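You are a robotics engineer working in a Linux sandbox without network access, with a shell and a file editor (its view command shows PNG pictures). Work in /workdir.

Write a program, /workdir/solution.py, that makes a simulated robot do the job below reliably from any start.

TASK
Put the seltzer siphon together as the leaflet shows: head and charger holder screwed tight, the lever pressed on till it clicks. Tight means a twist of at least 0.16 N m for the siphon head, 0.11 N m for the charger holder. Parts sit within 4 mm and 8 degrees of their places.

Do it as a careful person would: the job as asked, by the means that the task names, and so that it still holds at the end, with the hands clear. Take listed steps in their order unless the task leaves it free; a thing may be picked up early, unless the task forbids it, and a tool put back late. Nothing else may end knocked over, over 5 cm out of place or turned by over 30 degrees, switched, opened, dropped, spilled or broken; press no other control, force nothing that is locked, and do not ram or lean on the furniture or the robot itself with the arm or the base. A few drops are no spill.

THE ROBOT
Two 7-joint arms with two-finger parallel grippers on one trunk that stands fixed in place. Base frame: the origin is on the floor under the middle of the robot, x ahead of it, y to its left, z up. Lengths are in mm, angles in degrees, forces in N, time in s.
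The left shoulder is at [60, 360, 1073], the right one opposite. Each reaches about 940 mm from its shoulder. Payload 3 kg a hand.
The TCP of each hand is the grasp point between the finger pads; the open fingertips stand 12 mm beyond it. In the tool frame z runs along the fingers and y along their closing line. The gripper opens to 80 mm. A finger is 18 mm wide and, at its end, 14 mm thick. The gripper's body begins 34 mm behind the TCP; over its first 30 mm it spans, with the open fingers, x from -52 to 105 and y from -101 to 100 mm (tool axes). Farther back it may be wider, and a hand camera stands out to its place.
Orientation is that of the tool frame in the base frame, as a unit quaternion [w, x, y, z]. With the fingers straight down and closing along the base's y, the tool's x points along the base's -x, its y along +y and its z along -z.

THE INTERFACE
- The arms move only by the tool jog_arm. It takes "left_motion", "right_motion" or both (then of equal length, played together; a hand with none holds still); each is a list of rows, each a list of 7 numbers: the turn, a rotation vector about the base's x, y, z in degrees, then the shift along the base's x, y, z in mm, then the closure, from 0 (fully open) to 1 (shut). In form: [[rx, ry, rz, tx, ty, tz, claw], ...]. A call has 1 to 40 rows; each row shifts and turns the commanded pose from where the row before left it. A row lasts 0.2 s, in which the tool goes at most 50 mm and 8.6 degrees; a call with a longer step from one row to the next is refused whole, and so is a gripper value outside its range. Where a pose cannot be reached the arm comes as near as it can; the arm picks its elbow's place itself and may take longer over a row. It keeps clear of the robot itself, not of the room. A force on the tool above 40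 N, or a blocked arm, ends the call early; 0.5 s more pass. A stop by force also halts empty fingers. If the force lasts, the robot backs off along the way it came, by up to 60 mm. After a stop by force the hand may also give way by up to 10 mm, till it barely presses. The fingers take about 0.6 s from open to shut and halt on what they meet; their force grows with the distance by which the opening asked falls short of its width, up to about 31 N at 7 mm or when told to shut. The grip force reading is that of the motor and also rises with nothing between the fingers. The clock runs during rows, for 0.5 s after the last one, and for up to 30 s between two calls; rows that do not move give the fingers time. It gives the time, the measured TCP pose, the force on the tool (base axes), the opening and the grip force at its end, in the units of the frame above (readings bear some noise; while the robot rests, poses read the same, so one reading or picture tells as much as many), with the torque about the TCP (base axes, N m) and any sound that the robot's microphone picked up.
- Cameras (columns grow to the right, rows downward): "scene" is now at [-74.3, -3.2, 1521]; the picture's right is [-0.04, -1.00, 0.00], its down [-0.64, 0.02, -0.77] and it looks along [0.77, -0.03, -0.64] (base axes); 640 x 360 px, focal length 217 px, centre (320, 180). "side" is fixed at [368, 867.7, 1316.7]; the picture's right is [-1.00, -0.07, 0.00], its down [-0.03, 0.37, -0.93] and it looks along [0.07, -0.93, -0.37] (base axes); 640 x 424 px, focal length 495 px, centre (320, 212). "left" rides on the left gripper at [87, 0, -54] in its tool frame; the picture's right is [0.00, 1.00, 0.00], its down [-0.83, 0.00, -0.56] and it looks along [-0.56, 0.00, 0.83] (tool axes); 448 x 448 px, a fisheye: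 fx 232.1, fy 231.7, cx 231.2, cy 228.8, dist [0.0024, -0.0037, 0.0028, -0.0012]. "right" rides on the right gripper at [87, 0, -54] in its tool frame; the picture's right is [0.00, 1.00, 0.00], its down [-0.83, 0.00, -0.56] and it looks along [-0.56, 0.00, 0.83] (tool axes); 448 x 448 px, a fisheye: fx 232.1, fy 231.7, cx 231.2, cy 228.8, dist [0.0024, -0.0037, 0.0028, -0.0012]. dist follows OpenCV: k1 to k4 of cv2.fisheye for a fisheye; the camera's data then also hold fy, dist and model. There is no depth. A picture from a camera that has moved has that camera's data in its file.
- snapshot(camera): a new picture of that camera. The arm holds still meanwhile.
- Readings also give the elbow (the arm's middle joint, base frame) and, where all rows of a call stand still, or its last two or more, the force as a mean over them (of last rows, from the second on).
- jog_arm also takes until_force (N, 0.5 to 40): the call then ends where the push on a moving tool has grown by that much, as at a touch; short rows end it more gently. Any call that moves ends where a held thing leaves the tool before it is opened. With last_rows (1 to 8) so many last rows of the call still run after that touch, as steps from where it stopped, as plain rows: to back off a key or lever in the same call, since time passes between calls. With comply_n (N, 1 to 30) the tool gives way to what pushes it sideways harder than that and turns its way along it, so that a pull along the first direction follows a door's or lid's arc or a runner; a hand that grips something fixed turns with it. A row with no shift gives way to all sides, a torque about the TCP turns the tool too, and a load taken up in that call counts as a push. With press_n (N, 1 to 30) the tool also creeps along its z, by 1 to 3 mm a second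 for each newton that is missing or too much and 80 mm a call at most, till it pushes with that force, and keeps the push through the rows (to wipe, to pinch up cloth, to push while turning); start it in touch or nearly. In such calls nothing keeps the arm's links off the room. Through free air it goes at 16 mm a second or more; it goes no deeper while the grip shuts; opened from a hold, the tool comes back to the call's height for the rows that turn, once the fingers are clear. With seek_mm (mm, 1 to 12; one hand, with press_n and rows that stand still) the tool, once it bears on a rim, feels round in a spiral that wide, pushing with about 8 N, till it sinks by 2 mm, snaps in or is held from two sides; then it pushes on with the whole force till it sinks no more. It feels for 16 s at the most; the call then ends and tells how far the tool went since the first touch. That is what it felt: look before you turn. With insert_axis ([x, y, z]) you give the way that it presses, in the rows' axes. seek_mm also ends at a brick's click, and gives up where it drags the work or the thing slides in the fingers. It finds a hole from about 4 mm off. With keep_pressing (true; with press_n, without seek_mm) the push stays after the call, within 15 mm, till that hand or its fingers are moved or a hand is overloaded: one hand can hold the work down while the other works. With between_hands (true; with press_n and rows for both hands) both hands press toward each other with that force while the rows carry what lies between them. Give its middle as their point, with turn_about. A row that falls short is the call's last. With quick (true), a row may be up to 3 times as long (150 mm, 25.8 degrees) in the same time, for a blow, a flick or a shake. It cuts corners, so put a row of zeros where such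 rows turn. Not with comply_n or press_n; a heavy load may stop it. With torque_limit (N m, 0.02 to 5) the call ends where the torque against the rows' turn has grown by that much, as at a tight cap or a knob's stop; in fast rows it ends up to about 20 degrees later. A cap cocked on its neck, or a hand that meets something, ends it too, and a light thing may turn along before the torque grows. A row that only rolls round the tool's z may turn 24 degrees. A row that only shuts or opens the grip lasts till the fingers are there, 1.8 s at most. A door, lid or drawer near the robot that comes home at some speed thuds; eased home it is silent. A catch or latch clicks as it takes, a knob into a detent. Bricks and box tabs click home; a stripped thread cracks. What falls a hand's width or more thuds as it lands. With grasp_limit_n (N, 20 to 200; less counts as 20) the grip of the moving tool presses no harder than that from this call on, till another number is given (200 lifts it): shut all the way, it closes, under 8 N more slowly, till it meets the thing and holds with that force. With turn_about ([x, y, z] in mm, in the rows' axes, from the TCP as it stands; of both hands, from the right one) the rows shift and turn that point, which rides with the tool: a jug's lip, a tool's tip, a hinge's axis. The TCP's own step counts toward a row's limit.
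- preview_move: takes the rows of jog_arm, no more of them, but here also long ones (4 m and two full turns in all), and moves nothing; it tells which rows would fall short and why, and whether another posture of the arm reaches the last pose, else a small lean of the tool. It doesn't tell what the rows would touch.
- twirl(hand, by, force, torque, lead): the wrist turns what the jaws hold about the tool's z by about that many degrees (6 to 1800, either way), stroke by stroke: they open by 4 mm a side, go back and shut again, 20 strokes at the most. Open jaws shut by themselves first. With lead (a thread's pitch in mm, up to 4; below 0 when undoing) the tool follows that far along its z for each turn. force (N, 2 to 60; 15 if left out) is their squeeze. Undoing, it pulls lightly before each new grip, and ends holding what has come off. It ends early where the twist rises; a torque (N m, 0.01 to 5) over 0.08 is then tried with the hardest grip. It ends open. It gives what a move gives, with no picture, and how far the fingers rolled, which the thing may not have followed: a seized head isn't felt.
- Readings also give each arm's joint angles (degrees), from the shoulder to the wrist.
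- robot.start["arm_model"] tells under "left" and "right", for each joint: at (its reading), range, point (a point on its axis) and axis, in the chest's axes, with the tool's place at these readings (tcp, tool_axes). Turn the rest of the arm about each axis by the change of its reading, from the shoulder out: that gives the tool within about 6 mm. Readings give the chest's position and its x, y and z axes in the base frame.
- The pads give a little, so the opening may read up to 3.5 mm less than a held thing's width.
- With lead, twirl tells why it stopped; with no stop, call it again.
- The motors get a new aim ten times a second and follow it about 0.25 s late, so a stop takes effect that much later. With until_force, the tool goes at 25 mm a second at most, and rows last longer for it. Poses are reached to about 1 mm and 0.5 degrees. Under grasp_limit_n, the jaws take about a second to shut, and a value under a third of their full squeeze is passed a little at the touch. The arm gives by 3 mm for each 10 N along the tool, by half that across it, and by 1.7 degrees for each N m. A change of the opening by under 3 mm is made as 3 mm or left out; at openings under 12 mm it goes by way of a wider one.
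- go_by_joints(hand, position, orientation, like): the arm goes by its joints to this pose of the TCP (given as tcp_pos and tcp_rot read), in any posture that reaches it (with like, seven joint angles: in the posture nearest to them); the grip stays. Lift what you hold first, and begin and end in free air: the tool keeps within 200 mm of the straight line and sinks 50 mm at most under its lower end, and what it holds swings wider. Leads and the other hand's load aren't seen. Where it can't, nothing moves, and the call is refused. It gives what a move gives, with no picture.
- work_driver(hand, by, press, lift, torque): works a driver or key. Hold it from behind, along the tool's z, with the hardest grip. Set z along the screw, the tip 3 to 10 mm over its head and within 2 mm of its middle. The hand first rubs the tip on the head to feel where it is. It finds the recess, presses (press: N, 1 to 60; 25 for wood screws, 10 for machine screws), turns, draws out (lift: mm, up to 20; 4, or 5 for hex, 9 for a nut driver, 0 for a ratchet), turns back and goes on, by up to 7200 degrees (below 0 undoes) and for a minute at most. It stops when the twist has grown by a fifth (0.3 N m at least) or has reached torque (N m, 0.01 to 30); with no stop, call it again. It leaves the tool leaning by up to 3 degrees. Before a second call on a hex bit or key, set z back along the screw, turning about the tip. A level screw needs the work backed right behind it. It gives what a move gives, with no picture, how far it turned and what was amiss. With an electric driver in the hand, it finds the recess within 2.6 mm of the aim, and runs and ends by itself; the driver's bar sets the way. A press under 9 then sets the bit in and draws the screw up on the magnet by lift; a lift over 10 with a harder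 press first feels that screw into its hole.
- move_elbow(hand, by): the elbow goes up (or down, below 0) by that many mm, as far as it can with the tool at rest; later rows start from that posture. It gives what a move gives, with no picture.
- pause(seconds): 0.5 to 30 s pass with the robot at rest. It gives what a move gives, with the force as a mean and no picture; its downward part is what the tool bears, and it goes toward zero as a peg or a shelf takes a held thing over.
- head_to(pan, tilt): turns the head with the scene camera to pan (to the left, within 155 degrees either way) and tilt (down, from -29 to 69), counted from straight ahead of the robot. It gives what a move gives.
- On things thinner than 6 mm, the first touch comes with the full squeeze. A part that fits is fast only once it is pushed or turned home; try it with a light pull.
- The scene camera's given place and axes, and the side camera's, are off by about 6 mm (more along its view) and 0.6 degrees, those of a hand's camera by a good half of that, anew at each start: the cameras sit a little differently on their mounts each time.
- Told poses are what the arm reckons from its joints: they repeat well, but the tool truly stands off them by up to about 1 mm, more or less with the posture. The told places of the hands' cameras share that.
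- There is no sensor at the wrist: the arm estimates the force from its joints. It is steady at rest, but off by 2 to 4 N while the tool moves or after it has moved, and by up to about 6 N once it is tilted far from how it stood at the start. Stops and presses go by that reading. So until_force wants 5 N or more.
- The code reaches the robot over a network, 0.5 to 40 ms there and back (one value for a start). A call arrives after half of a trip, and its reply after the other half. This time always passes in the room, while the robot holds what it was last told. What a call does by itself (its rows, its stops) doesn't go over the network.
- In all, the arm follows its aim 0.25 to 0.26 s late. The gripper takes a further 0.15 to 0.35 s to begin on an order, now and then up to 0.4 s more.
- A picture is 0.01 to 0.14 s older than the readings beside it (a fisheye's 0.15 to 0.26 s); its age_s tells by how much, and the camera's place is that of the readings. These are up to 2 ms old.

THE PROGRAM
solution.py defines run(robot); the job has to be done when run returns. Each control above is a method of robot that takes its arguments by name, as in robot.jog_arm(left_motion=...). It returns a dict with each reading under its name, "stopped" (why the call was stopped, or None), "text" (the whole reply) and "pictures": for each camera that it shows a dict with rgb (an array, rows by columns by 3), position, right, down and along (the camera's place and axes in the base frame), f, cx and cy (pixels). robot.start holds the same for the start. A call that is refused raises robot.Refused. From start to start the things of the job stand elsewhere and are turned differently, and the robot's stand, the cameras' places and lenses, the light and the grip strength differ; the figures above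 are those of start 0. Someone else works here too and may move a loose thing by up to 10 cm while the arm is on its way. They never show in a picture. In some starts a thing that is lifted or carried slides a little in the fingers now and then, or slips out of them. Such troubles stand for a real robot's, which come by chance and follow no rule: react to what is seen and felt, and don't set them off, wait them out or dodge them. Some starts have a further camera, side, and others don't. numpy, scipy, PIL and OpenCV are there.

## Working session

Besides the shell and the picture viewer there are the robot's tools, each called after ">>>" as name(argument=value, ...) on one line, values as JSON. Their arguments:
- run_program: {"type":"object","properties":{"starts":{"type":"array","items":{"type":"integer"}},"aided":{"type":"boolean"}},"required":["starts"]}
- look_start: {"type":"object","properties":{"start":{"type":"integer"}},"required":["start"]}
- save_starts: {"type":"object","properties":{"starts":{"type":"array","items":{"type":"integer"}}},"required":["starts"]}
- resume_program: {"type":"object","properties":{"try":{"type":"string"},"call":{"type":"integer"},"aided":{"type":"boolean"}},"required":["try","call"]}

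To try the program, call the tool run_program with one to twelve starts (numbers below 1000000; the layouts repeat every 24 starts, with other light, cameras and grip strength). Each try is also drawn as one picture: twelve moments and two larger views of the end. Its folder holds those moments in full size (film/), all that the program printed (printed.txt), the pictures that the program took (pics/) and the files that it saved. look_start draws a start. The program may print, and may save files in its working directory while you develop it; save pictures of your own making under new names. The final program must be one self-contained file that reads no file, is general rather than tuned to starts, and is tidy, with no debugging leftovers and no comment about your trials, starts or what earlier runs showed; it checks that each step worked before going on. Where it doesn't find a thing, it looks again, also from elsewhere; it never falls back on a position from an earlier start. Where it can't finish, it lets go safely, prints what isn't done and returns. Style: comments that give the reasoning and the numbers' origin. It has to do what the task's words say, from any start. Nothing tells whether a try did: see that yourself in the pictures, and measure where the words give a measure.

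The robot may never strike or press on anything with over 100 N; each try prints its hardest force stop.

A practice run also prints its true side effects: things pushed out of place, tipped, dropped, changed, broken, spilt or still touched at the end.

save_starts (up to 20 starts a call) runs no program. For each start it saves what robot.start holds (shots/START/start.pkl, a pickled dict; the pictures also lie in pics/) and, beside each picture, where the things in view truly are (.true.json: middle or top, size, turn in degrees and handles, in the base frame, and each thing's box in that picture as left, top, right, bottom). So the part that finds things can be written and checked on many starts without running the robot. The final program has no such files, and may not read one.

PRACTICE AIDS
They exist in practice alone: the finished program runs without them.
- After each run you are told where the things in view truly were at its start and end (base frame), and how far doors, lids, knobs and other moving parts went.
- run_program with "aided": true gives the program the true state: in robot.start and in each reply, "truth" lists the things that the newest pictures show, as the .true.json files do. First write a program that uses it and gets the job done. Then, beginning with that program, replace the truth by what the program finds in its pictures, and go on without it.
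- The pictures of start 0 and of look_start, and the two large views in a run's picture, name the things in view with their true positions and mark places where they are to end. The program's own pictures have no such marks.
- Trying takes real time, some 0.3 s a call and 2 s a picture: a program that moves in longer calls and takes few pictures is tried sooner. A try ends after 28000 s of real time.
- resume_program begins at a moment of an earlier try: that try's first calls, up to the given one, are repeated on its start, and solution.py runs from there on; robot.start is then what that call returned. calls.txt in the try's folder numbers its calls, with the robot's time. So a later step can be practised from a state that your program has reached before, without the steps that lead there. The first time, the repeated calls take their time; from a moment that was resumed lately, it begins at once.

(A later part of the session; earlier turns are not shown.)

View /workdir/dev/v.png

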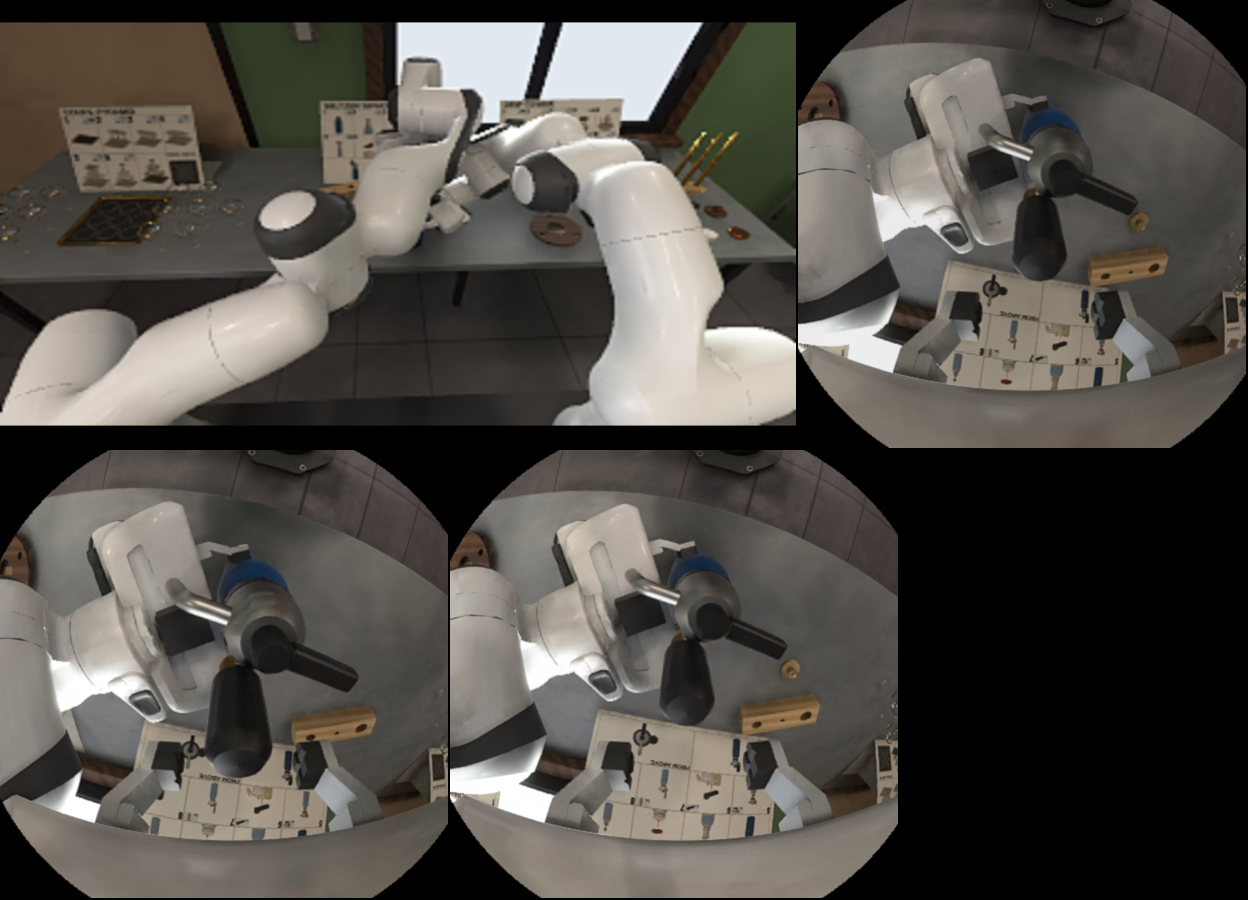

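```bash
cd /workdir && ls -la . src dev runs | head -150 && wc -l src/*.py && nproc && free -g
```

```text
.:
total 120
drwxr-xr-x  8 agent agent  4096 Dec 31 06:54 .
drwxr-xr-x 22 root  root   4096 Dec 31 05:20 ..
drwxr-xr-x  2 agent agent  4096 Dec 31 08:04 dev
drwxr-xr-x  2 agent agent  4096 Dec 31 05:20 pics
drwxr-xr-x 45 agent agent  4096 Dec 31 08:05 runs
drwxr-xr-x 26 agent agent  4096 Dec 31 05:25 shots
-rw-r--r--  1 agent agent 85924 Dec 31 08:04 solution.py
drwxr-xr-x  2 agent agent  4096 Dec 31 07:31 src
drwxr-xr-x  3 agent agent  4096 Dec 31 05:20 start0

dev:
total 2604
drwxr-xr-x 2 agent agent    4096 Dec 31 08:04 .
drwxr-xr-x 8 agent agent    4096 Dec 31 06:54 ..
-rw-r--r-- 1 agent agent     295 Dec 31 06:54 build.py
-rw-r--r-- 1 agent agent     699 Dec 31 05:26 e1.py
-rw-r--r-- 1 agent agent    1998 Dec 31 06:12 e10.py
-rw-r--r-- 1 agent agent    2502 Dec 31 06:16 e11.py
-rw-r--r-- 1 agent agent    2483 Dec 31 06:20 e12.py
-rw-r--r-- 1 agent agent    2232 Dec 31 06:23 e13.py
-rw-r--r-- 1 agent agent    1181 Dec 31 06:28 e14.py
-rw-r--r-- 1 agent agent     573 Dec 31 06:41 e15.py
-rw-r--r-- 1 agent agent    1006 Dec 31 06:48 e16.py
-rw-r--r-- 1 agent agent     405 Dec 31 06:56 e17.py
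-rw-r--r-- 1 agent agent    1140 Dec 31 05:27 e2.py
-rw-r--r-- 1 agent agent    2042 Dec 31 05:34 e3.py
-rw-r--r-- 1 agent agent    1326 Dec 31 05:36 e4.py
-rw-r--r-- 1 agent agent     474 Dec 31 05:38 e5.py
-rw-r--r-- 1 agent agent     863 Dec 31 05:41 e6.py
-rw-r--r-- 1 agent agent     939 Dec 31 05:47 e7.py
-rw-r--r-- 1 agent agent     890 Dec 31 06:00 e8.py
-rw-r--r-- 1 agent agent     550 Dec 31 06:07 e9.py
-rw-r--r-- 1 agent agent     468 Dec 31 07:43 ed.py
-rw-r--r-- 1 agent agent    1861 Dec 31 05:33 geo.py
-rw-r--r-- 1 agent agent     628 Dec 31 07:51 k.py
-rw-r--r-- 1 agent agent    1850 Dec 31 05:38 kin.py
-rw-r--r-- 1 agent agent  100519 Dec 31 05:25 layouts.png
-rw-r--r-- 1 agent agent    3406 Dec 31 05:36 lib0.py
-rw-r--r-- 1 agent agent    1177 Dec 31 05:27 mont.py
-rwxr-xr-x 1 agent agent     188 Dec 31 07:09 par.sh
-rw-r--r-- 1 agent agent    1649 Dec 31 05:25 plot_layouts.py
-rw-r--r-- 1 agent agent    1038 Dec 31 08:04 replay.py
-rw-r--r-- 1 agent agent     949 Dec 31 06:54 t1.py
-rw-r--r-- 1 agent agent    1029 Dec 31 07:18 t10.py
-rw-r--r-- 1 agent agent     605 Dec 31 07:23 t11.py
-rw-r--r-- 1 agent agent    1925 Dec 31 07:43 t12.py
-rw-r--r-- 1 agent agent     881 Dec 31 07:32 t13.py
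-rw-r--r-- 1 agent agent     558 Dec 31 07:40 t14.py
-rw-r--r-- 1 agent agent     974 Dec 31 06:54 t2.py
-rw-r--r-- 1 agent agent    2345 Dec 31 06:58 t3.py
-rw-r--r-- 1 agent agent     904 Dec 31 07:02 t4.py
-rw-r--r-- 1 agent agent    1148 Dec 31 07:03 t5.py
-rw-r--r-- 1 agent agent    2149 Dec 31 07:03 t6.py
-rw-r--r-- 1 agent agent     999 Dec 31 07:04 t7.py
-rw-r--r-- 1 agent agent    2172 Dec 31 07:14 t8.py
-rw-r--r-- 1 agent agent     780 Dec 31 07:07 t9.py
-rw-r--r-- 1 agent agent    1039 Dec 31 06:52 t_null.py
-rw-r--r-- 1 agent agent     872 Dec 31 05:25 truth.py
-rw-r--r-- 1 agent agent 1078892 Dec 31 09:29 v.png
-rw-r--r-- 1 agent agent 1284350 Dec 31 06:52 v2.png
-rw-r--r-- 1 agent agent    3809 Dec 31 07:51 vt.py
-rw-r--r-- 1 agent agent    5201 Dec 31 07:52 wrap.py

runs:
total 180
drwxr-xr-x 45 agent agent 4096 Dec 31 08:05 .
drwxr-xr-x  8 agent agent 4096 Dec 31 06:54 ..
drwxr-xr-x  3 agent agent 4096 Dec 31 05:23 002_start1
drwxr-xr-x  4 agent agent 4096 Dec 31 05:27 004_start0
drwxr-xr-x  4 agent agent 4096 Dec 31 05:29 005_start1
drwxr-xr-x  4 agent agent 4096 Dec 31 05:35 006_start1
drwxr-xr-x  4 agent agent 4096 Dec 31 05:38 007_start12
drwxr-xr-x  4 agent agent 4096 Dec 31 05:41 008_start12
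drwxr-xr-x  4 agent agent 4096 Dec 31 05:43 009_start12
drwxr-xr-x  4 agent agent 4096 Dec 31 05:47 010_start12
drwxr-xr-x  4 agent agent 4096 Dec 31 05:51 011_start12
drwxr-xr-x  4 agent agent 4096 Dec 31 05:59 012_start12
drwxr-xr-x  4 agent agent 4096 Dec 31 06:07 013_start12
drwxr-xr-x  4 agent agent 4096 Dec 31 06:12 014_start12
drwxr-xr-x  4 agent agent 4096 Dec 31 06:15 015_start12
drwxr-xr-x  4 agent agent 4096 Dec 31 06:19 016_start12
drwxr-xr-x  4 agent agent 4096 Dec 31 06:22 017_start12
drwxr-xr-x  4 agent agent 4096 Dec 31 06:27 018_start12
drwxr-xr-x  4 agent agent 4096 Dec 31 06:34 019_start12
drwxr-xr-x  4 agent agent 4096 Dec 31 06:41 020_start12
drwxr-xr-x  4 agent agent 4096 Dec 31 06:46 021_start12
drwxr-xr-x  4 agent agent 4096 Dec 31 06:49 022_start24
drwxr-xr-x  4 agent agent 4096 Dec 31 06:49 022_start26
drwxr-xr-x  4 agent agent 4096 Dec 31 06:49 022_start28
drwxr-xr-x  4 agent agent 4096 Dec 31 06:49 022_start29
drwxr-xr-x  4 agent agent 4096 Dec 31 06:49 022_start32
drwxr-xr-x  4 agent agent 4096 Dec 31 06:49 022_start33
drwxr-xr-x  4 agent agent 4096 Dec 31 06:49 022_start34
drwxr-xr-x  4 agent agent 4096 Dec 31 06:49 022_start41
drwxr-xr-x  4 agent agent 4096 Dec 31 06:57 023_start48
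drwxr-xr-x  4 agent agent 4096 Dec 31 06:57 023_start49
drwxr-xr-x  4 agent agent 4096 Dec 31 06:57 023_start50
drwxr-xr-x  4 agent agent 4096 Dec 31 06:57 023_start51
drwxr-xr-x  4 agent agent 4096 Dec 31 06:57 023_start53
drwxr-xr-x  4 agent agent 4096 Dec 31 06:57 023_start56
drwxr-xr-x  4 agent agent 4096 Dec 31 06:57 023_start57
drwxr-xr-x  4 agent agent 4096 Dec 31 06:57 023_start59
drwxr-xr-x  4 agent agent 4096 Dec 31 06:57 023_start60
drwxr-xr-x  4 agent agent 4096 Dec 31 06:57 023_start65
drwxr-xr-x  4 agent agent 4096 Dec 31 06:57 023_start67
drwxr-xr-x  4 agent agent 4096 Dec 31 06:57 023_start69
drwxr-xr-x  4 agent agent 4096 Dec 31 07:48 024_start12
drwxr-xr-x  4 agent agent 4096 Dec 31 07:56 025_start12
drwxr-xr-x  4 agent agent 4096 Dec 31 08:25 026_start1
drwxr-xr-x  4 agent agent 4096 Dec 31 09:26 026_start12

src:
total 100
drwxr-xr-x 2 agent agent  4096 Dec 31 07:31 .
drwxr-xr-x 8 agent agent  4096 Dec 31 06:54 ..
-rw-r--r-- 1 agent agent  2589 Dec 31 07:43 a_base.py
-rw-r--r-- 1 agent agent  8513 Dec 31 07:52 b_shapes.py
-rw-r--r-- 1 agent agent 14461 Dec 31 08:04 c_vision.py
-rw-r--r-- 1 agent agent  7708 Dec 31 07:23 d_find.py
-rw-r--r-- 1 agent agent 14935 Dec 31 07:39 e_arm.py
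-rw-r--r-- 1 agent agent  8777 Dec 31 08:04 f_bench.py
-rw-r--r-- 1 agent agent 23740 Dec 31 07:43 g_job.py
   88 src/a_base.py
  170 src/b_shapes.py
  280 src/c_vision.py
  151 src/d_find.py
  289 src/e_arm.py
  167 src/f_bench.py
  491 src/g_job.py
 1636 total
2
               total        used        free      shared  buff/cache   available
Mem:               3           0           3           0           0           3
Swap:              0           0           0
```

```bash
cd /workdir && cat src/a_base.py src/b_shapes.py
```

```text
"""Puts the seltzer siphon together: sleeve, seal, riser tube, head, lever, charger, holder.

Every part has a small solid model. The hand cameras find the parts by colour, and the
outlines of the models are then fitted to the edges in the pictures. Grasps and ways are
chosen by playing them through on a model of the arms. One hand brings a part while the
other watches from the side; for screwing, the other hand holds the bottle.
Lengths are in mm and angles in degrees; a pose is a 4 x 4 matrix.
"""
import contextlib
import itertools
import math
import operator
from typing import NamedTuple

import cv2
import numpy as np
from scipy import ndimage
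from scipy.spatial import KDTree
from scipy.spatial.distance import cdist
from scipy.spatial.transform import Rotation

HANDS = ("left", "right")
OTHER = {"left": "right", "right": "left"}
SIDE = {"left": 1, "right": -1}
SHOULDERS = {hand: np.array([60.0, 360.0 * SIDE[hand], 1073.0]) for hand in HANDS}
TABLE = 730.0  # height of the bench top
UP = np.array([0.0, 0.0, 1.0])


class Trouble(Exception):
    """A step did not work out; it may after a new look."""


# ---------------------------------------------------------------------------- poses

def shift(x=0.0, y=0.0, z=0.0):
    pose = np.eye(4)
    pose[:3, 3] = x, y, z
    return pose


def turn(x=0.0, y=0.0, z=0.0):
    """The pose that turns by this rotation vector."""
    pose = np.eye(4)
    pose[:3, :3] = cv2.Rodrigues(np.radians([x, y, z]))[0]
    return pose


def inverse(pose):
    return np.linalg.inv(pose)


def carried(pose, points):
    """Points (or one point) of the pose's own frame, in the outer frame."""
    return np.asarray(points, float) @ pose[:3, :3].T + pose[:3, 3]


def wrapped(angle):
    return (angle + 180) % 360 - 180


def heading(vector):
    return math.degrees(math.atan2(vector[1], vector[0]))


def lean(pose):
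    """How far the pose's z axis is off the vertical."""
    return math.degrees(math.acos(np.clip(pose[2, 2], -1, 1)))


def length(vectors):
    return np.linalg.norm(vectors, axis=-1)


def unit(vectors):
    return vectors / (length(vectors)[..., None] + 1e-12)


def turn_between(first, second):
    """The rotation vector, in base axes, that leads from one pose to another."""
    change = second[..., :3, :3] @ np.swapaxes(first[..., :3, :3], -1, -2)
    return Rotation.from_matrix(change).as_rotvec(degrees=True)


def tool_pose(point, yaw=0.0, tilt=0.0):
    """Fingers down, then swung by tilt toward the heading yaw. The camera trails behind."""
    return shift(*point) @ turn(z=yaw) @ turn(y=180 - tilt)


# ---------------------------------------------------------------------------- shapes

GREY, BLACK, WHITE, BLUE, RED, BRASS, WOOD = range(7)


class Solid:
    """A polygon (counterclockwise) spun round z or, if a width is given, drawn out along y.

    It carries samples of its edges with the normals of the two faces that meet there. Seen
    from a camera, a sample is on the outline if only one of the two faces the camera.
    """
    FACETS = 48  # the outline of a round piece is then right to 0.2 % of its radius
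    CELL = 0.25

    def __init__(self, stuff, polygon, pose=np.eye(4), width=None):
        self.stuff, self.pose, self.width = stuff, pose, width
        self.undo = inverse(pose)
        corners = np.array(polygon, float)
        self.low = corners.min(0) - 1
        cells = np.round((corners - self.low) / self.CELL).astype(np.int32)
        if width is None:
            cells[corners[:, 0] == 0, 0] = 0
        section = np.zeros(cells.max(0)[::-1] + 5, np.uint8)
        # Shrunk by half a millimetre, so that a ray that grazes the solid passes.
        self.section = cv2.erode(cv2.fillPoly(section, [cells], 1), np.ones((5, 5))) > 0
        sides = np.roll(corners, -1, 0) - corners
        normals = unit(sides[:, ::-1] * [1, -1])
        rows = []
        for corner, side, after, before in zip(corners, sides, normals, np.roll(normals, 1, 0)):
            sharp = before @ side < 0 and before @ after < 0.8
            in_bore = width is None and min(before[0], after[0]) < -0.1
            along = corner + self.spread(length(side))[:, None] * side
            sampler = self.spun if width is None else self.drawn
            rows += sampler(corner, along, unit(side), before, after, (sharp, in_bore, 0))
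        rows = np.vstack([np.hstack(np.broadcast_arrays(*row)) for row in rows]).reshape(-1, 5, 3)
        self.marks = rows[:, 4, :2] > 0
        self.samples = rows[:, :4] @ pose[:3, :3].T  # point, tangent and the two normals
        self.samples[:, 0] += pose[:3, 3]

    @staticmethod
    def spread(span):
        count = math.ceil(span / 2.5)
        return (np.arange(count) + 0.5) / count

    def spun(self, corner, along, tangent, before, after, marks):
        def ring(pair, count, phase=0.0):
            angle = (np.arange(count) + phase) * 2 * np.pi / count
            return np.c_[pair[0] * np.cos(angle), pair[0] * np.sin(angle), np.full(count, pair[1])]

        n = self.FACETS
        rows = [(ring(point, n), ring(tangent, n), ring(after, n, -0.5), ring(after, n, 0.5), 0)
                for point in along if point[0] > 0]
        if corner[0] > 0:
            n = 4 * math.ceil(corner[0] * 0.8)
            rows.append((ring(corner, n), ring((1, 0), n, n / 4), ring(before, n), ring(after, n),
                         marks))
        return rows

    def drawn(self, corner, along, tangent, before, after, marks):
        def lifted(pairs, y=0.0):
            return np.insert(np.atleast_2d(pairs), 1, 0.0, axis=1) + np.outer(y, (0, 1, 0))

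        across = (self.spread(self.width) - 0.5) * self.width
        rows = [(lifted(corner, across), (0, 1, 0), lifted(before), lifted(after), marks)]
        rows += [(lifted(point, across[1::2]), (0, 1, 0), lifted(after), lifted(after), 0)
                 for point in along[1::2]]
        return rows + [(lifted(along, end * self.width / 2), lifted(tangent), lifted(after),
                        (0, end, 0), 1) for end in (-1, 1)]

    def holds(self, points):
        x, y, z = carried(self.undo, points).T
        flat = np.c_[np.hypot(x, y) if self.width is None else x, z]
        cell = np.clip(((flat - self.low) / self.CELL + 0.5).astype(int), 0,
                       np.array(self.section.shape[::-1]) - 1)
        inside = self.section[cell[:, 1], cell[:, 0]]
        return inside if self.width is None else inside & (abs(y) < self.width / 2 - 0.5)


class Shape:
    def __init__(self, *solids, trusted=None):
        self.solids = solids
        samples = np.concatenate([solid.samples for solid in solids])
        self.low, self.high = samples[:, 0].min(0), samples[:, 0].max(0)
        self.middle = (self.low + self.high) / 2
        mixed = np.random.default_rng(0).permutation(len(samples))  # any first few are then fair
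        if trusted:
            mixed = mixed[trusted(samples[mixed, 0])]
        self.samples, self.points = samples[mixed], samples[mixed, 0]
        self.sharp, self.in_bore = np.concatenate([solid.marks for solid in solids])[mixed].T
        self.stuff = np.concatenate([[solid.stuff] * len(solid.marks) for solid in solids])[mixed]

    def hides(self, points, eye):
        """Which of the points have this shape between them and the eye (all in its frame)."""
        rays = unit(eye - points) + 1e-9
        # Only the stretch of a ray inside the bounding box is walked, in steps of 1.2 mm.
        cuts = np.sort([(self.low - points) / rays, (self.high - points) / rays], axis=0)
        enter = np.maximum(cuts[0].max(1), 0)
        leave = np.minimum(cuts[1].min(1), length(eye - points))
        steps = np.arange(0.6, length(self.high - self.low), 1.2)
        ray, step = np.nonzero(steps < (leave - enter)[:, None])
        probes = points[ray] + rays[ray] * (enter[ray] + steps[step])[:, None]
        hidden = np.zeros(len(points), bool)
        for solid in self.solids if len(ray) else ():
            hidden[ray[solid.holds(probes)]] = True
        return hidden


def rod(radius, low, high, bore=0.0):
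    return [(bore, low), (radius, low), (radius, high), (bore, high)]


# The sizes are measured on the parts. Each has its origin on its axis, at the end that
# points down in the finished siphon. The head has its spout along x and its socket along y;
# the lever's bar points along -x, so on the siphon both are turned alike, as in the leaflet.
SOCKET = 40.0
SHAPES = {
    "bottle": Shape(
        Solid(BLUE, [(0, 0), (31, 0), (31, 122), (29, 131), (26, 139), (17, 155), (0, 155)]),
        Solid(GREY, rod(17, 155, 178, 14))),
    "sleeve": Shape(
        Solid(GREY, [(8, 0), (12.75, 0), (12.75, 55), (16.5, 55), (16.5, 59), (8, 59)])),
    "seal": Shape(Solid(RED, rod(15.5, 0, 5, 5.5))),
    "tube": Shape(
        Solid(GREY, [(0, 0), (4, 0), (4, 159.5), (13.5, 159.5), (13.5, 162), (6, 162), (6, 178),
                     (0, 178)])),
    "head": Shape(
        Solid(BLACK, rod(23.7, 0.7, 11.7, 18)),
        Solid(GREY, [(0, 11.7), (23, 11.7), (23, 37), (20, 47), (14.3, 54), (0, 54)]),
        Solid(BRASS, rod(3.3, 54, 64)),
        Solid(BRASS, [(0, 16), (12, 16), (12, 49.5), (9.75, 49.5), (9.75, 22), (0, 22)],
              shift(y=SOCKET)),
        Solid(GREY, rod(4, 20, 47), shift(z=37) @ turn(y=90)),
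        Solid(GREY, rod(4, 0, 23), shift(46, 0, 37) @ turn(y=146))),
    "lever": Shape(
        Solid(BLACK, [(0, 0), (9.3, 0), (9.3, 14.5), (7.5, 17), (0, 17)]),
        Solid(BLACK, [(-52.5, 0), (-7, 0), (-7, 10), (-52.5, 10)], width=12)),
    "charger": Shape(
        Solid(BRASS, [(0, 0), (4.25, 0), (4.25, 8), (9, 17), (9, 57), (7.5, 61.5), (4, 64.2),
                      (0, 65)])),
    "holder": Shape(
        Solid(BLACK, [(13, 0), (16, 0), (16, 49), (11, 57.5), (0, 57.5), (0, 52), (13, 47)])),
    "rack": Shape(Solid(WOOD, [(-85, 0), (85, 0), (85, 40), (-85, 40)], width=50)),
    "peg": Shape(Solid(WOOD, [(0, 0), (20, 0), (20, 6), (9, 6), (9, 20), (4, 20), (4, 27), (0, 27)])),
}
# A finger, with x outward from the face of its pad and z as in the tool frame. Only the
# outer part of the black pad has edges that show against any background.
FINGER = Shape(
    Solid(BLACK, [(0, -4.8), (9, -4.8), (9, 10), (0, 10)], width=18.4),
    Solid(GREY, [(9.2, 10), (9.2, -8), (17, -21), (17, -40), (25, -40), (25, -21), (14, -4),
                 (14, 10)], width=18),
    trusted=lambda points: abs(points[:, 0] - 6) < 3.1)
# The gripper's body, as far as it can get into a camera's way.
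PALM = Shape(Solid(WHITE, [(-22, -105), (22, -105), (22, -33), (-22, -33)], width=204))


class Body:
    """A thing with a pose: in the base frame or, while a hand has it, in that tool's frame."""

    def __init__(self, shape, pose, hand=None):
        self.shape, self.pose, self.hand = shape, pose, hand

    @property
    def middle(self):
        return carried(self.pose, self.shape.middle)

    def covers(self, point):
        """Whether the point lies over or under the body, or within 8 mm of that."""
        return length(carried(self.pose, self.shape.points)[:, :2] - point[:2]).min() < 8
```

```bash
cd /workdir && cat src/c_vision.py
```

```text
# ---------------------------------------------------------------------------- pictures

# Brightness, red against green and yellow against blue, from R, G and B.
TONES = np.array([[0.3, 0.59, 0.11], [1, -1, 0], [0.5, 0.5, -1]], np.float32)
# The way in which each stuff differs from what is usually around it, in those tones.
CONTRAST = np.array([[0, 0, 0], [-1, 0, 0], [1, 0, 0], [-0.2, -0.3, -0.9], [0, 1, 0.2],
                     [0, 0.3, 1], [0.2, 0.3, 1]], np.float32)


def ramp(value, low, high):
    return np.clip((value - low) / (high - low), 0, 1)


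def likeness(tones, stuff):
    """How much colours (with the bench at brightness 1 and neutral) look like a stuff, 0 to 1."""
    light = tones[..., 0]
    red, yellow = tones[..., 1] / (light + 0.15), tones[..., 2] / (light + 0.15)
    plain = ramp(np.hypot(red, yellow), 0.4, 0.22)
    if stuff == BLUE:
        return ramp(-yellow, 0.25, 0.5)
    if stuff == RED:
        return ramp(red - 0.6 * np.maximum(yellow, 0), 0.15, 0.35)
    if stuff in (BRASS, WOOD):
        return ramp(yellow, 0.15, 0.35) * ramp(red - yellow, 0.1, -0.05)
    if stuff == BLACK:
        return ramp(light, 0.9, 0.65) * plain
    return ramp(light, 0.8, 1.15) * plain if stuff == WHITE else plain


def read_at(image, pixels, outside=0.0):
    flat = pixels.reshape(-1, 2).astype(np.float32)
    padded = np.resize(flat, (len(flat) // 1024 + 1, 1024, 2))  # remap takes no long rows
    values = cv2.remap(image, padded, None, cv2.INTER_LINEAR, borderValue=outside)
    return values.reshape(-1, *image.shape[2:])[:len(flat)].reshape(
        pixels.shape[:-1] + image.shape[2:])


def camera_pose(data):
    pose = shift(*data["position"])
    pose[:3, :3] = Rotation.from_matrix(
        np.c_[data["right"], data["down"], data["along"]]).as_matrix()
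    return pose


class Picture:
    """A hand camera's picture, with the poses that both tools had when it was taken."""

    def __init__(self, data, hand, mount, tools, openings):
        self.data, self.hand, self.mount, self.tools = data, hand, mount, tools
        self.fingers = {name: [Body(FINGER, turn(z=way) @ shift(x=openings[name] / 2), name)
                               for way in (90, -90)] for name in HANDS}
        self.grippers = [body for name in HANDS
                         for body in self.fingers[name] + [Body(PALM, np.eye(4), name)]]
        rgb = np.asarray(data["rgb"], np.float32)
        # The bench is grey and fills most of its plane: it gives exposure and white balance.
        bench = np.mgrid[560:920:12, -600:500:12, TABLE:TABLE + 1].reshape(3, -1).T
        bench = bench[self.shows(bench, self.grippers)]
        grey = read_at(rgb, self.project(bench)) if len(bench) > 100 else rgb[100:350, 100:350]
        self.tones = rgb / np.maximum(np.median(grey.reshape(-1, 3), 0), 8) @ TONES.T
        self.slopes = {}

    @property
    def camera(self):
        return self.tools[self.hand].pose @ self.mount.pose

    def pose_of(self, body):
        return body.pose if body.hand is None else self.tools[body.hand].pose @ body.pose

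    def project(self, points):
        data, local = self.data, carried(inverse(self.camera), points)
        off = np.hypot(local[..., 0], local[..., 1]) + 1e-9
        angle = np.arctan2(off, local[..., 2])
        bent = angle * np.polyval([*data["dist"][::-1], 1], np.minimum(angle, 1.3) ** 2)
        return (local[..., :2] * (bent / off)[..., None] * (data["f"], data["fy"])
                + (data["cx"], data["cy"]))

    def shows(self, points, bodies=()):
        """Which points lie inside the picture and are not hidden by one of the bodies."""
        pixels = self.project(points)
        rows, columns = self.data["rgb"].shape[:2]
        seen = ((pixels > 4) & (pixels < (columns - 5, rows - 5))).all(1)
        # The fisheye's image circle ends 1.1 rad off its axis.
        seen &= length(pixels - (self.data["cx"], self.data["cy"])) < 1.06 * self.data["f"]
        for body in bodies:
            undo = inverse(self.pose_of(body))
            seen[seen] = ~body.shape.hides(carried(undo, points[seen]),
                                           carried(undo, self.camera[:3, 3]))
        return seen

    def clear(self, bodies=()):
        """An image that is 1 where the camera looks past the grippers and these bodies."""
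        image = np.zeros(self.tones.shape[:2], np.float32)
        cv2.circle(image, (round(self.data["cx"]), round(self.data["cy"])),
                   round(1.06 * self.data["f"]), 1, -1)
        for body in [*self.grippers, *bodies]:
            for solid in body.shape.solids:
                points = carried(self.pose_of(body), solid.samples[::7, 0])
                pixels = self.project(points)[unit(points - self.camera[:3, 3])
                                              @ self.camera[:3, 2] > 0.1]
                if len(pixels):
                    cv2.fillConvexPoly(image, cv2.convexHull(pixels.astype(np.int32)), 0)
        return cv2.erode(image, np.ones((7, 7)))

    def slope(self, blur):
        if blur not in self.slopes:
            soft = cv2.GaussianBlur(self.tones, (0, 0), blur)
            gain = 1.25 * math.hypot(blur, 1.0)  # so that a step gives about its own height
            self.slopes[blur] = [cv2.Sobel(soft, -1, 1 - way, way, ksize=1) * gain for way in (0, 1)]
        return self.slopes[blur]


class Outline:
    """The edges of a body that a picture should show."""

    def __init__(self, picture, body, others=(), most=400):
        self.picture, self.body = picture, body
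        shape, pose = body.shape, picture.pose_of(body)
        sight = unit(carried(inverse(pose), picture.camera[:3, 3]) - shape.points)
        facing = np.einsum("nkj,nj->nk", shape.samples[:, 2:], sight)
        border = (facing[:, 0] * facing[:, 1] < 0) & ~shape.in_bore
        self.blockers = [*picture.grippers, body, *(other for other in others if other is not body)]
        self.face = np.flatnonzero((facing.min(1) > 0.45) & ~shape.sharp)
        chosen = np.flatnonzero(border | (shape.sharp & (facing.max(1) > 0)))[:most]
        chosen = chosen[picture.shows(carried(pose, shape.points[chosen]), self.blockers)]
        self.points = carried(pose, shape.points[chosen])
        self.pixels = picture.project(self.points)
        # flow[n, j] is how far sample n moves in the picture for 1 mm along base axis j.
        self.flow = (picture.project(self.points[:, None] + 0.1 * np.eye(3))
                     - self.pixels[:, None]) * 10
        tangent, one, two = np.einsum("nkj,njp->knp", shape.samples[chosen, 1:] @ pose[:3, :3].T,
                                      self.flow)
        self.normal = unit(tangent[:, ::-1] * (1, -1))
        self.normal *= np.where((self.normal * (one + two)).sum(1) < 0, -1, 1)[:, None]
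        self.border, self.stuff = border[chosen], shape.stuff[chosen]
        # Samples closer together than 2 px share their evidence; creases are less sure.
        self.weight = np.minimum(length(tangent) * 1.2, 1) * np.where(self.border, 1, 0.6)
        # An edge may be off by a pixel or, from close by, by most of a millimetre.
        away = length(self.points - picture.camera[:3, 3])
        self.doubt = np.maximum(0.8 * picture.data["f"] / away, 1)

    def strength(self, pixels, blur):
        """How well the picture shows each sample's edge at pixels[..., n, :]."""
        across = sum(read_at(slope, pixels) * self.normal[:, way, None].astype(np.float32)
                     for way, slope in enumerate(self.picture.slope(blur)))
        any_step = length(across * np.float32([1, 0.7, 0.7]))
        right_step = np.maximum(-(across * CONTRAST[self.stuff]).sum(-1), 0)
        return np.where(self.border & (self.stuff != GREY),
                        np.minimum(any_step, 2 * right_step + 0.15 * any_step), any_step)

    def edges(self, reach):
        """The offsets (outward, in doubts) and clearness (0 to 1) of the edges near each sample."""
        offsets = np.arange(-reach - 0.5, reach + 0.6, 0.5)
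        profile = self.strength(self.pixels + np.outer(offsets, self.doubt)[..., None] * self.normal, 0.7)
        before, peak, after = profile[:-2], profile[1:-1], profile[2:]
        is_peak = (peak > before) & (peak >= after)
        nudge = 0.25 * (after - before) / np.maximum(2 * peak - before - after, 1e-6)
        clearness = is_peak * peak ** 2 / (peak ** 2 + 0.1 ** 2 + (0.35 * peak.max(0)) ** 2)
        return offsets[1:-1, None] + nudge * is_peak, clearness

    def colours(self):
        """The likeness of the body's visible faces to their stuffs, and those stuffs."""
        face = self.face[:150]
        points = carried(self.picture.pose_of(self.body), self.body.shape.points[face])
        seen = self.picture.shows(points, self.blockers)
        tones = read_at(self.picture.tones, self.picture.project(points[seen]))
        stuff = self.body.shape.stuff[face][seen]
        return np.choose(stuff, [likeness(tones, each) for each in range(7)]), stuff


class Play:
    """A way in which bodies may be off together: spreads along and about a pivot's axes."""

    def __init__(self, bodies, spread, pivot=None):
        self.bodies, self.spread = bodies, np.array(spread, float)
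        self.pivot = Body(None, shift(*bodies[0].pose[:3, 3]) if pivot is None else pivot,
                          bodies[0].hand)
        self.first = [body.pose for body in bodies]

    def set(self, amounts):
        step = amounts * self.spread
        move = self.pivot.pose @ shift(*step[:3]) @ turn(*step[3:]) @ inverse(self.pivot.pose)
        for body, first in zip(self.bodies, self.first):
            body.pose = move @ first

    def flow(self, outline):
        """How far each sample moves in its picture for one spread of each of the six ways."""
        picture, body = outline.picture, outline.body
        sign = (int(body in self.bodies or picture.tools.get(body.hand) in self.bodies)
                - int(picture.mount in self.bodies or picture.tools[picture.hand] in self.bodies))
        pivot = picture.pose_of(self.pivot)
        axes, arms = pivot[:3, :3].T, outline.points - pivot[:3, 3]
        moves = np.concatenate([np.broadcast_to(axes, (len(arms), 3, 3)),
                                np.radians(np.cross(axes, arms[:, None]))], 1)
        return sign * moves @ outline.flow * self.spread[:, None]


def fit(pictures, bodies, plays, others=(), reaches=(6, 3, 2)):
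    """Moves things within their plays till the bodies' outlines lie on the pictures' edges.

    Each sample is drawn to the clear edges within reach (px), ever more to the nearest one.
    """
    amounts = np.zeros(6 * len(plays))
    for reach in reaches:
        outlines = [Outline(picture, body, [*bodies, *others])
                    for picture in pictures for body in bodies]
        outlines += [Outline(picture, finger) for picture in pictures
                     for finger in picture.fingers[picture.hand]
                     if any(picture.mount in play.bodies for play in plays)]
        outlines = [outline for outline in outlines if len(outline.points)]
        if not outlines:
            return
        rates = np.vstack([np.hstack([np.einsum("nkp,np->nk", play.flow(outline), outline.normal)
                                      for play in plays]) / outline.doubt[:, None]
                           for outline in outlines])
        offsets, clearness = np.concatenate([outline.edges(reach) for outline in outlines], -1)
        weight = np.concatenate([outline.weight for outline in outlines])
        step = np.zeros_like(amounts)
        for width in np.geomspace(reach / 2, max(reach / 5, 0.6), 12):
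            share = clearness * np.exp(-0.5 * ((offsets - rates @ step) / width) ** 2)
            total = share.sum(0) + 1e-9
            pull = rates.T * (weight * total / (total + 0.25))
            step = np.linalg.solve(pull @ rates + np.eye(len(step)),
                                   pull @ ((share * offsets).sum(0) / total) - amounts)
        amounts += step
        for play, own in zip(plays, amounts.reshape(-1, 6)):
            play.set(own)


def agreement(pictures, body, others=()):
    """How well the pictures bear out the body's outline and its colours, from 0 to 1.

    The outline has to show on all sides: one long edge of something else is not enough.
    """
    found, due, likes, stuffs = np.zeros(6), np.zeros(6), [], []
    for picture in pictures:
        outline = Outline(picture, body, others)
        if len(outline.points):
            offsets, clearness = outline.edges(2)
            hit = (ramp(clearness, 0.15, 0.7) * ramp(abs(offsets), 1.8, 0.6)).max(0)
            weight = outline.weight * np.where(outline.border, 1, 0.2)
            outward = np.einsum("njp,np->jn", outline.flow, outline.normal)
            sector = np.floor(np.arctan2(outward[1], outward[0]) * 3 / np.pi).astype(int) % 6
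            found += np.bincount(sector, weight * hit, 6)
            due += np.bincount(sector, weight, 6)
        like, stuff = outline.colours()
        likes, stuffs = np.r_[likes, like], np.r_[stuffs, stuff]
    if due.sum() < 8:
        return 0.0
    edges = np.average(np.sqrt(found / (due + 1e-9)), weights=np.sqrt(due)) ** 2
    shares = [likes[stuffs == each].mean() for each in set(stuffs) if (stuffs == each).sum() > 5]
    return edges * ramp(min(shares, default=0.0), 0.05, 0.5)


FOUND, SURE = 0.42, 0.78


# Evenly strewn points in a six-sided box (steps of square roots of primes never line up).
STREWN = (np.arange(4000)[:, None] * np.sqrt([2, 3, 5, 7, 11, 13]) + 0.5) % 1 * 2 - 1


def search(pictures, bodies, play, others=(), count=400):
    """Sets the play to the best of many tries within its spreads, and returns its score.

    This gets within reach of fit(). bodies(picture) lists what is looked for in a picture.
    """
    tries = STREWN[:count]
    scores, due = np.zeros(count), 5.0
    for picture in pictures:
        for body in bodies(picture):
            outline = Outline(picture, body, others, most=90)
            if len(outline.points):
                pixels = outline.pixels + np.tensordot(tries, play.flow(outline), (1, 1))
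                strength = outline.strength(pixels, 1.5)
                weight = outline.weight * np.where(outline.border, 1, 0.5)
                scores += strength / (strength + 0.25) @ weight
                due += weight.sum()
    play.set(tries[scores.argmax()])
    return scores.max() / due
```

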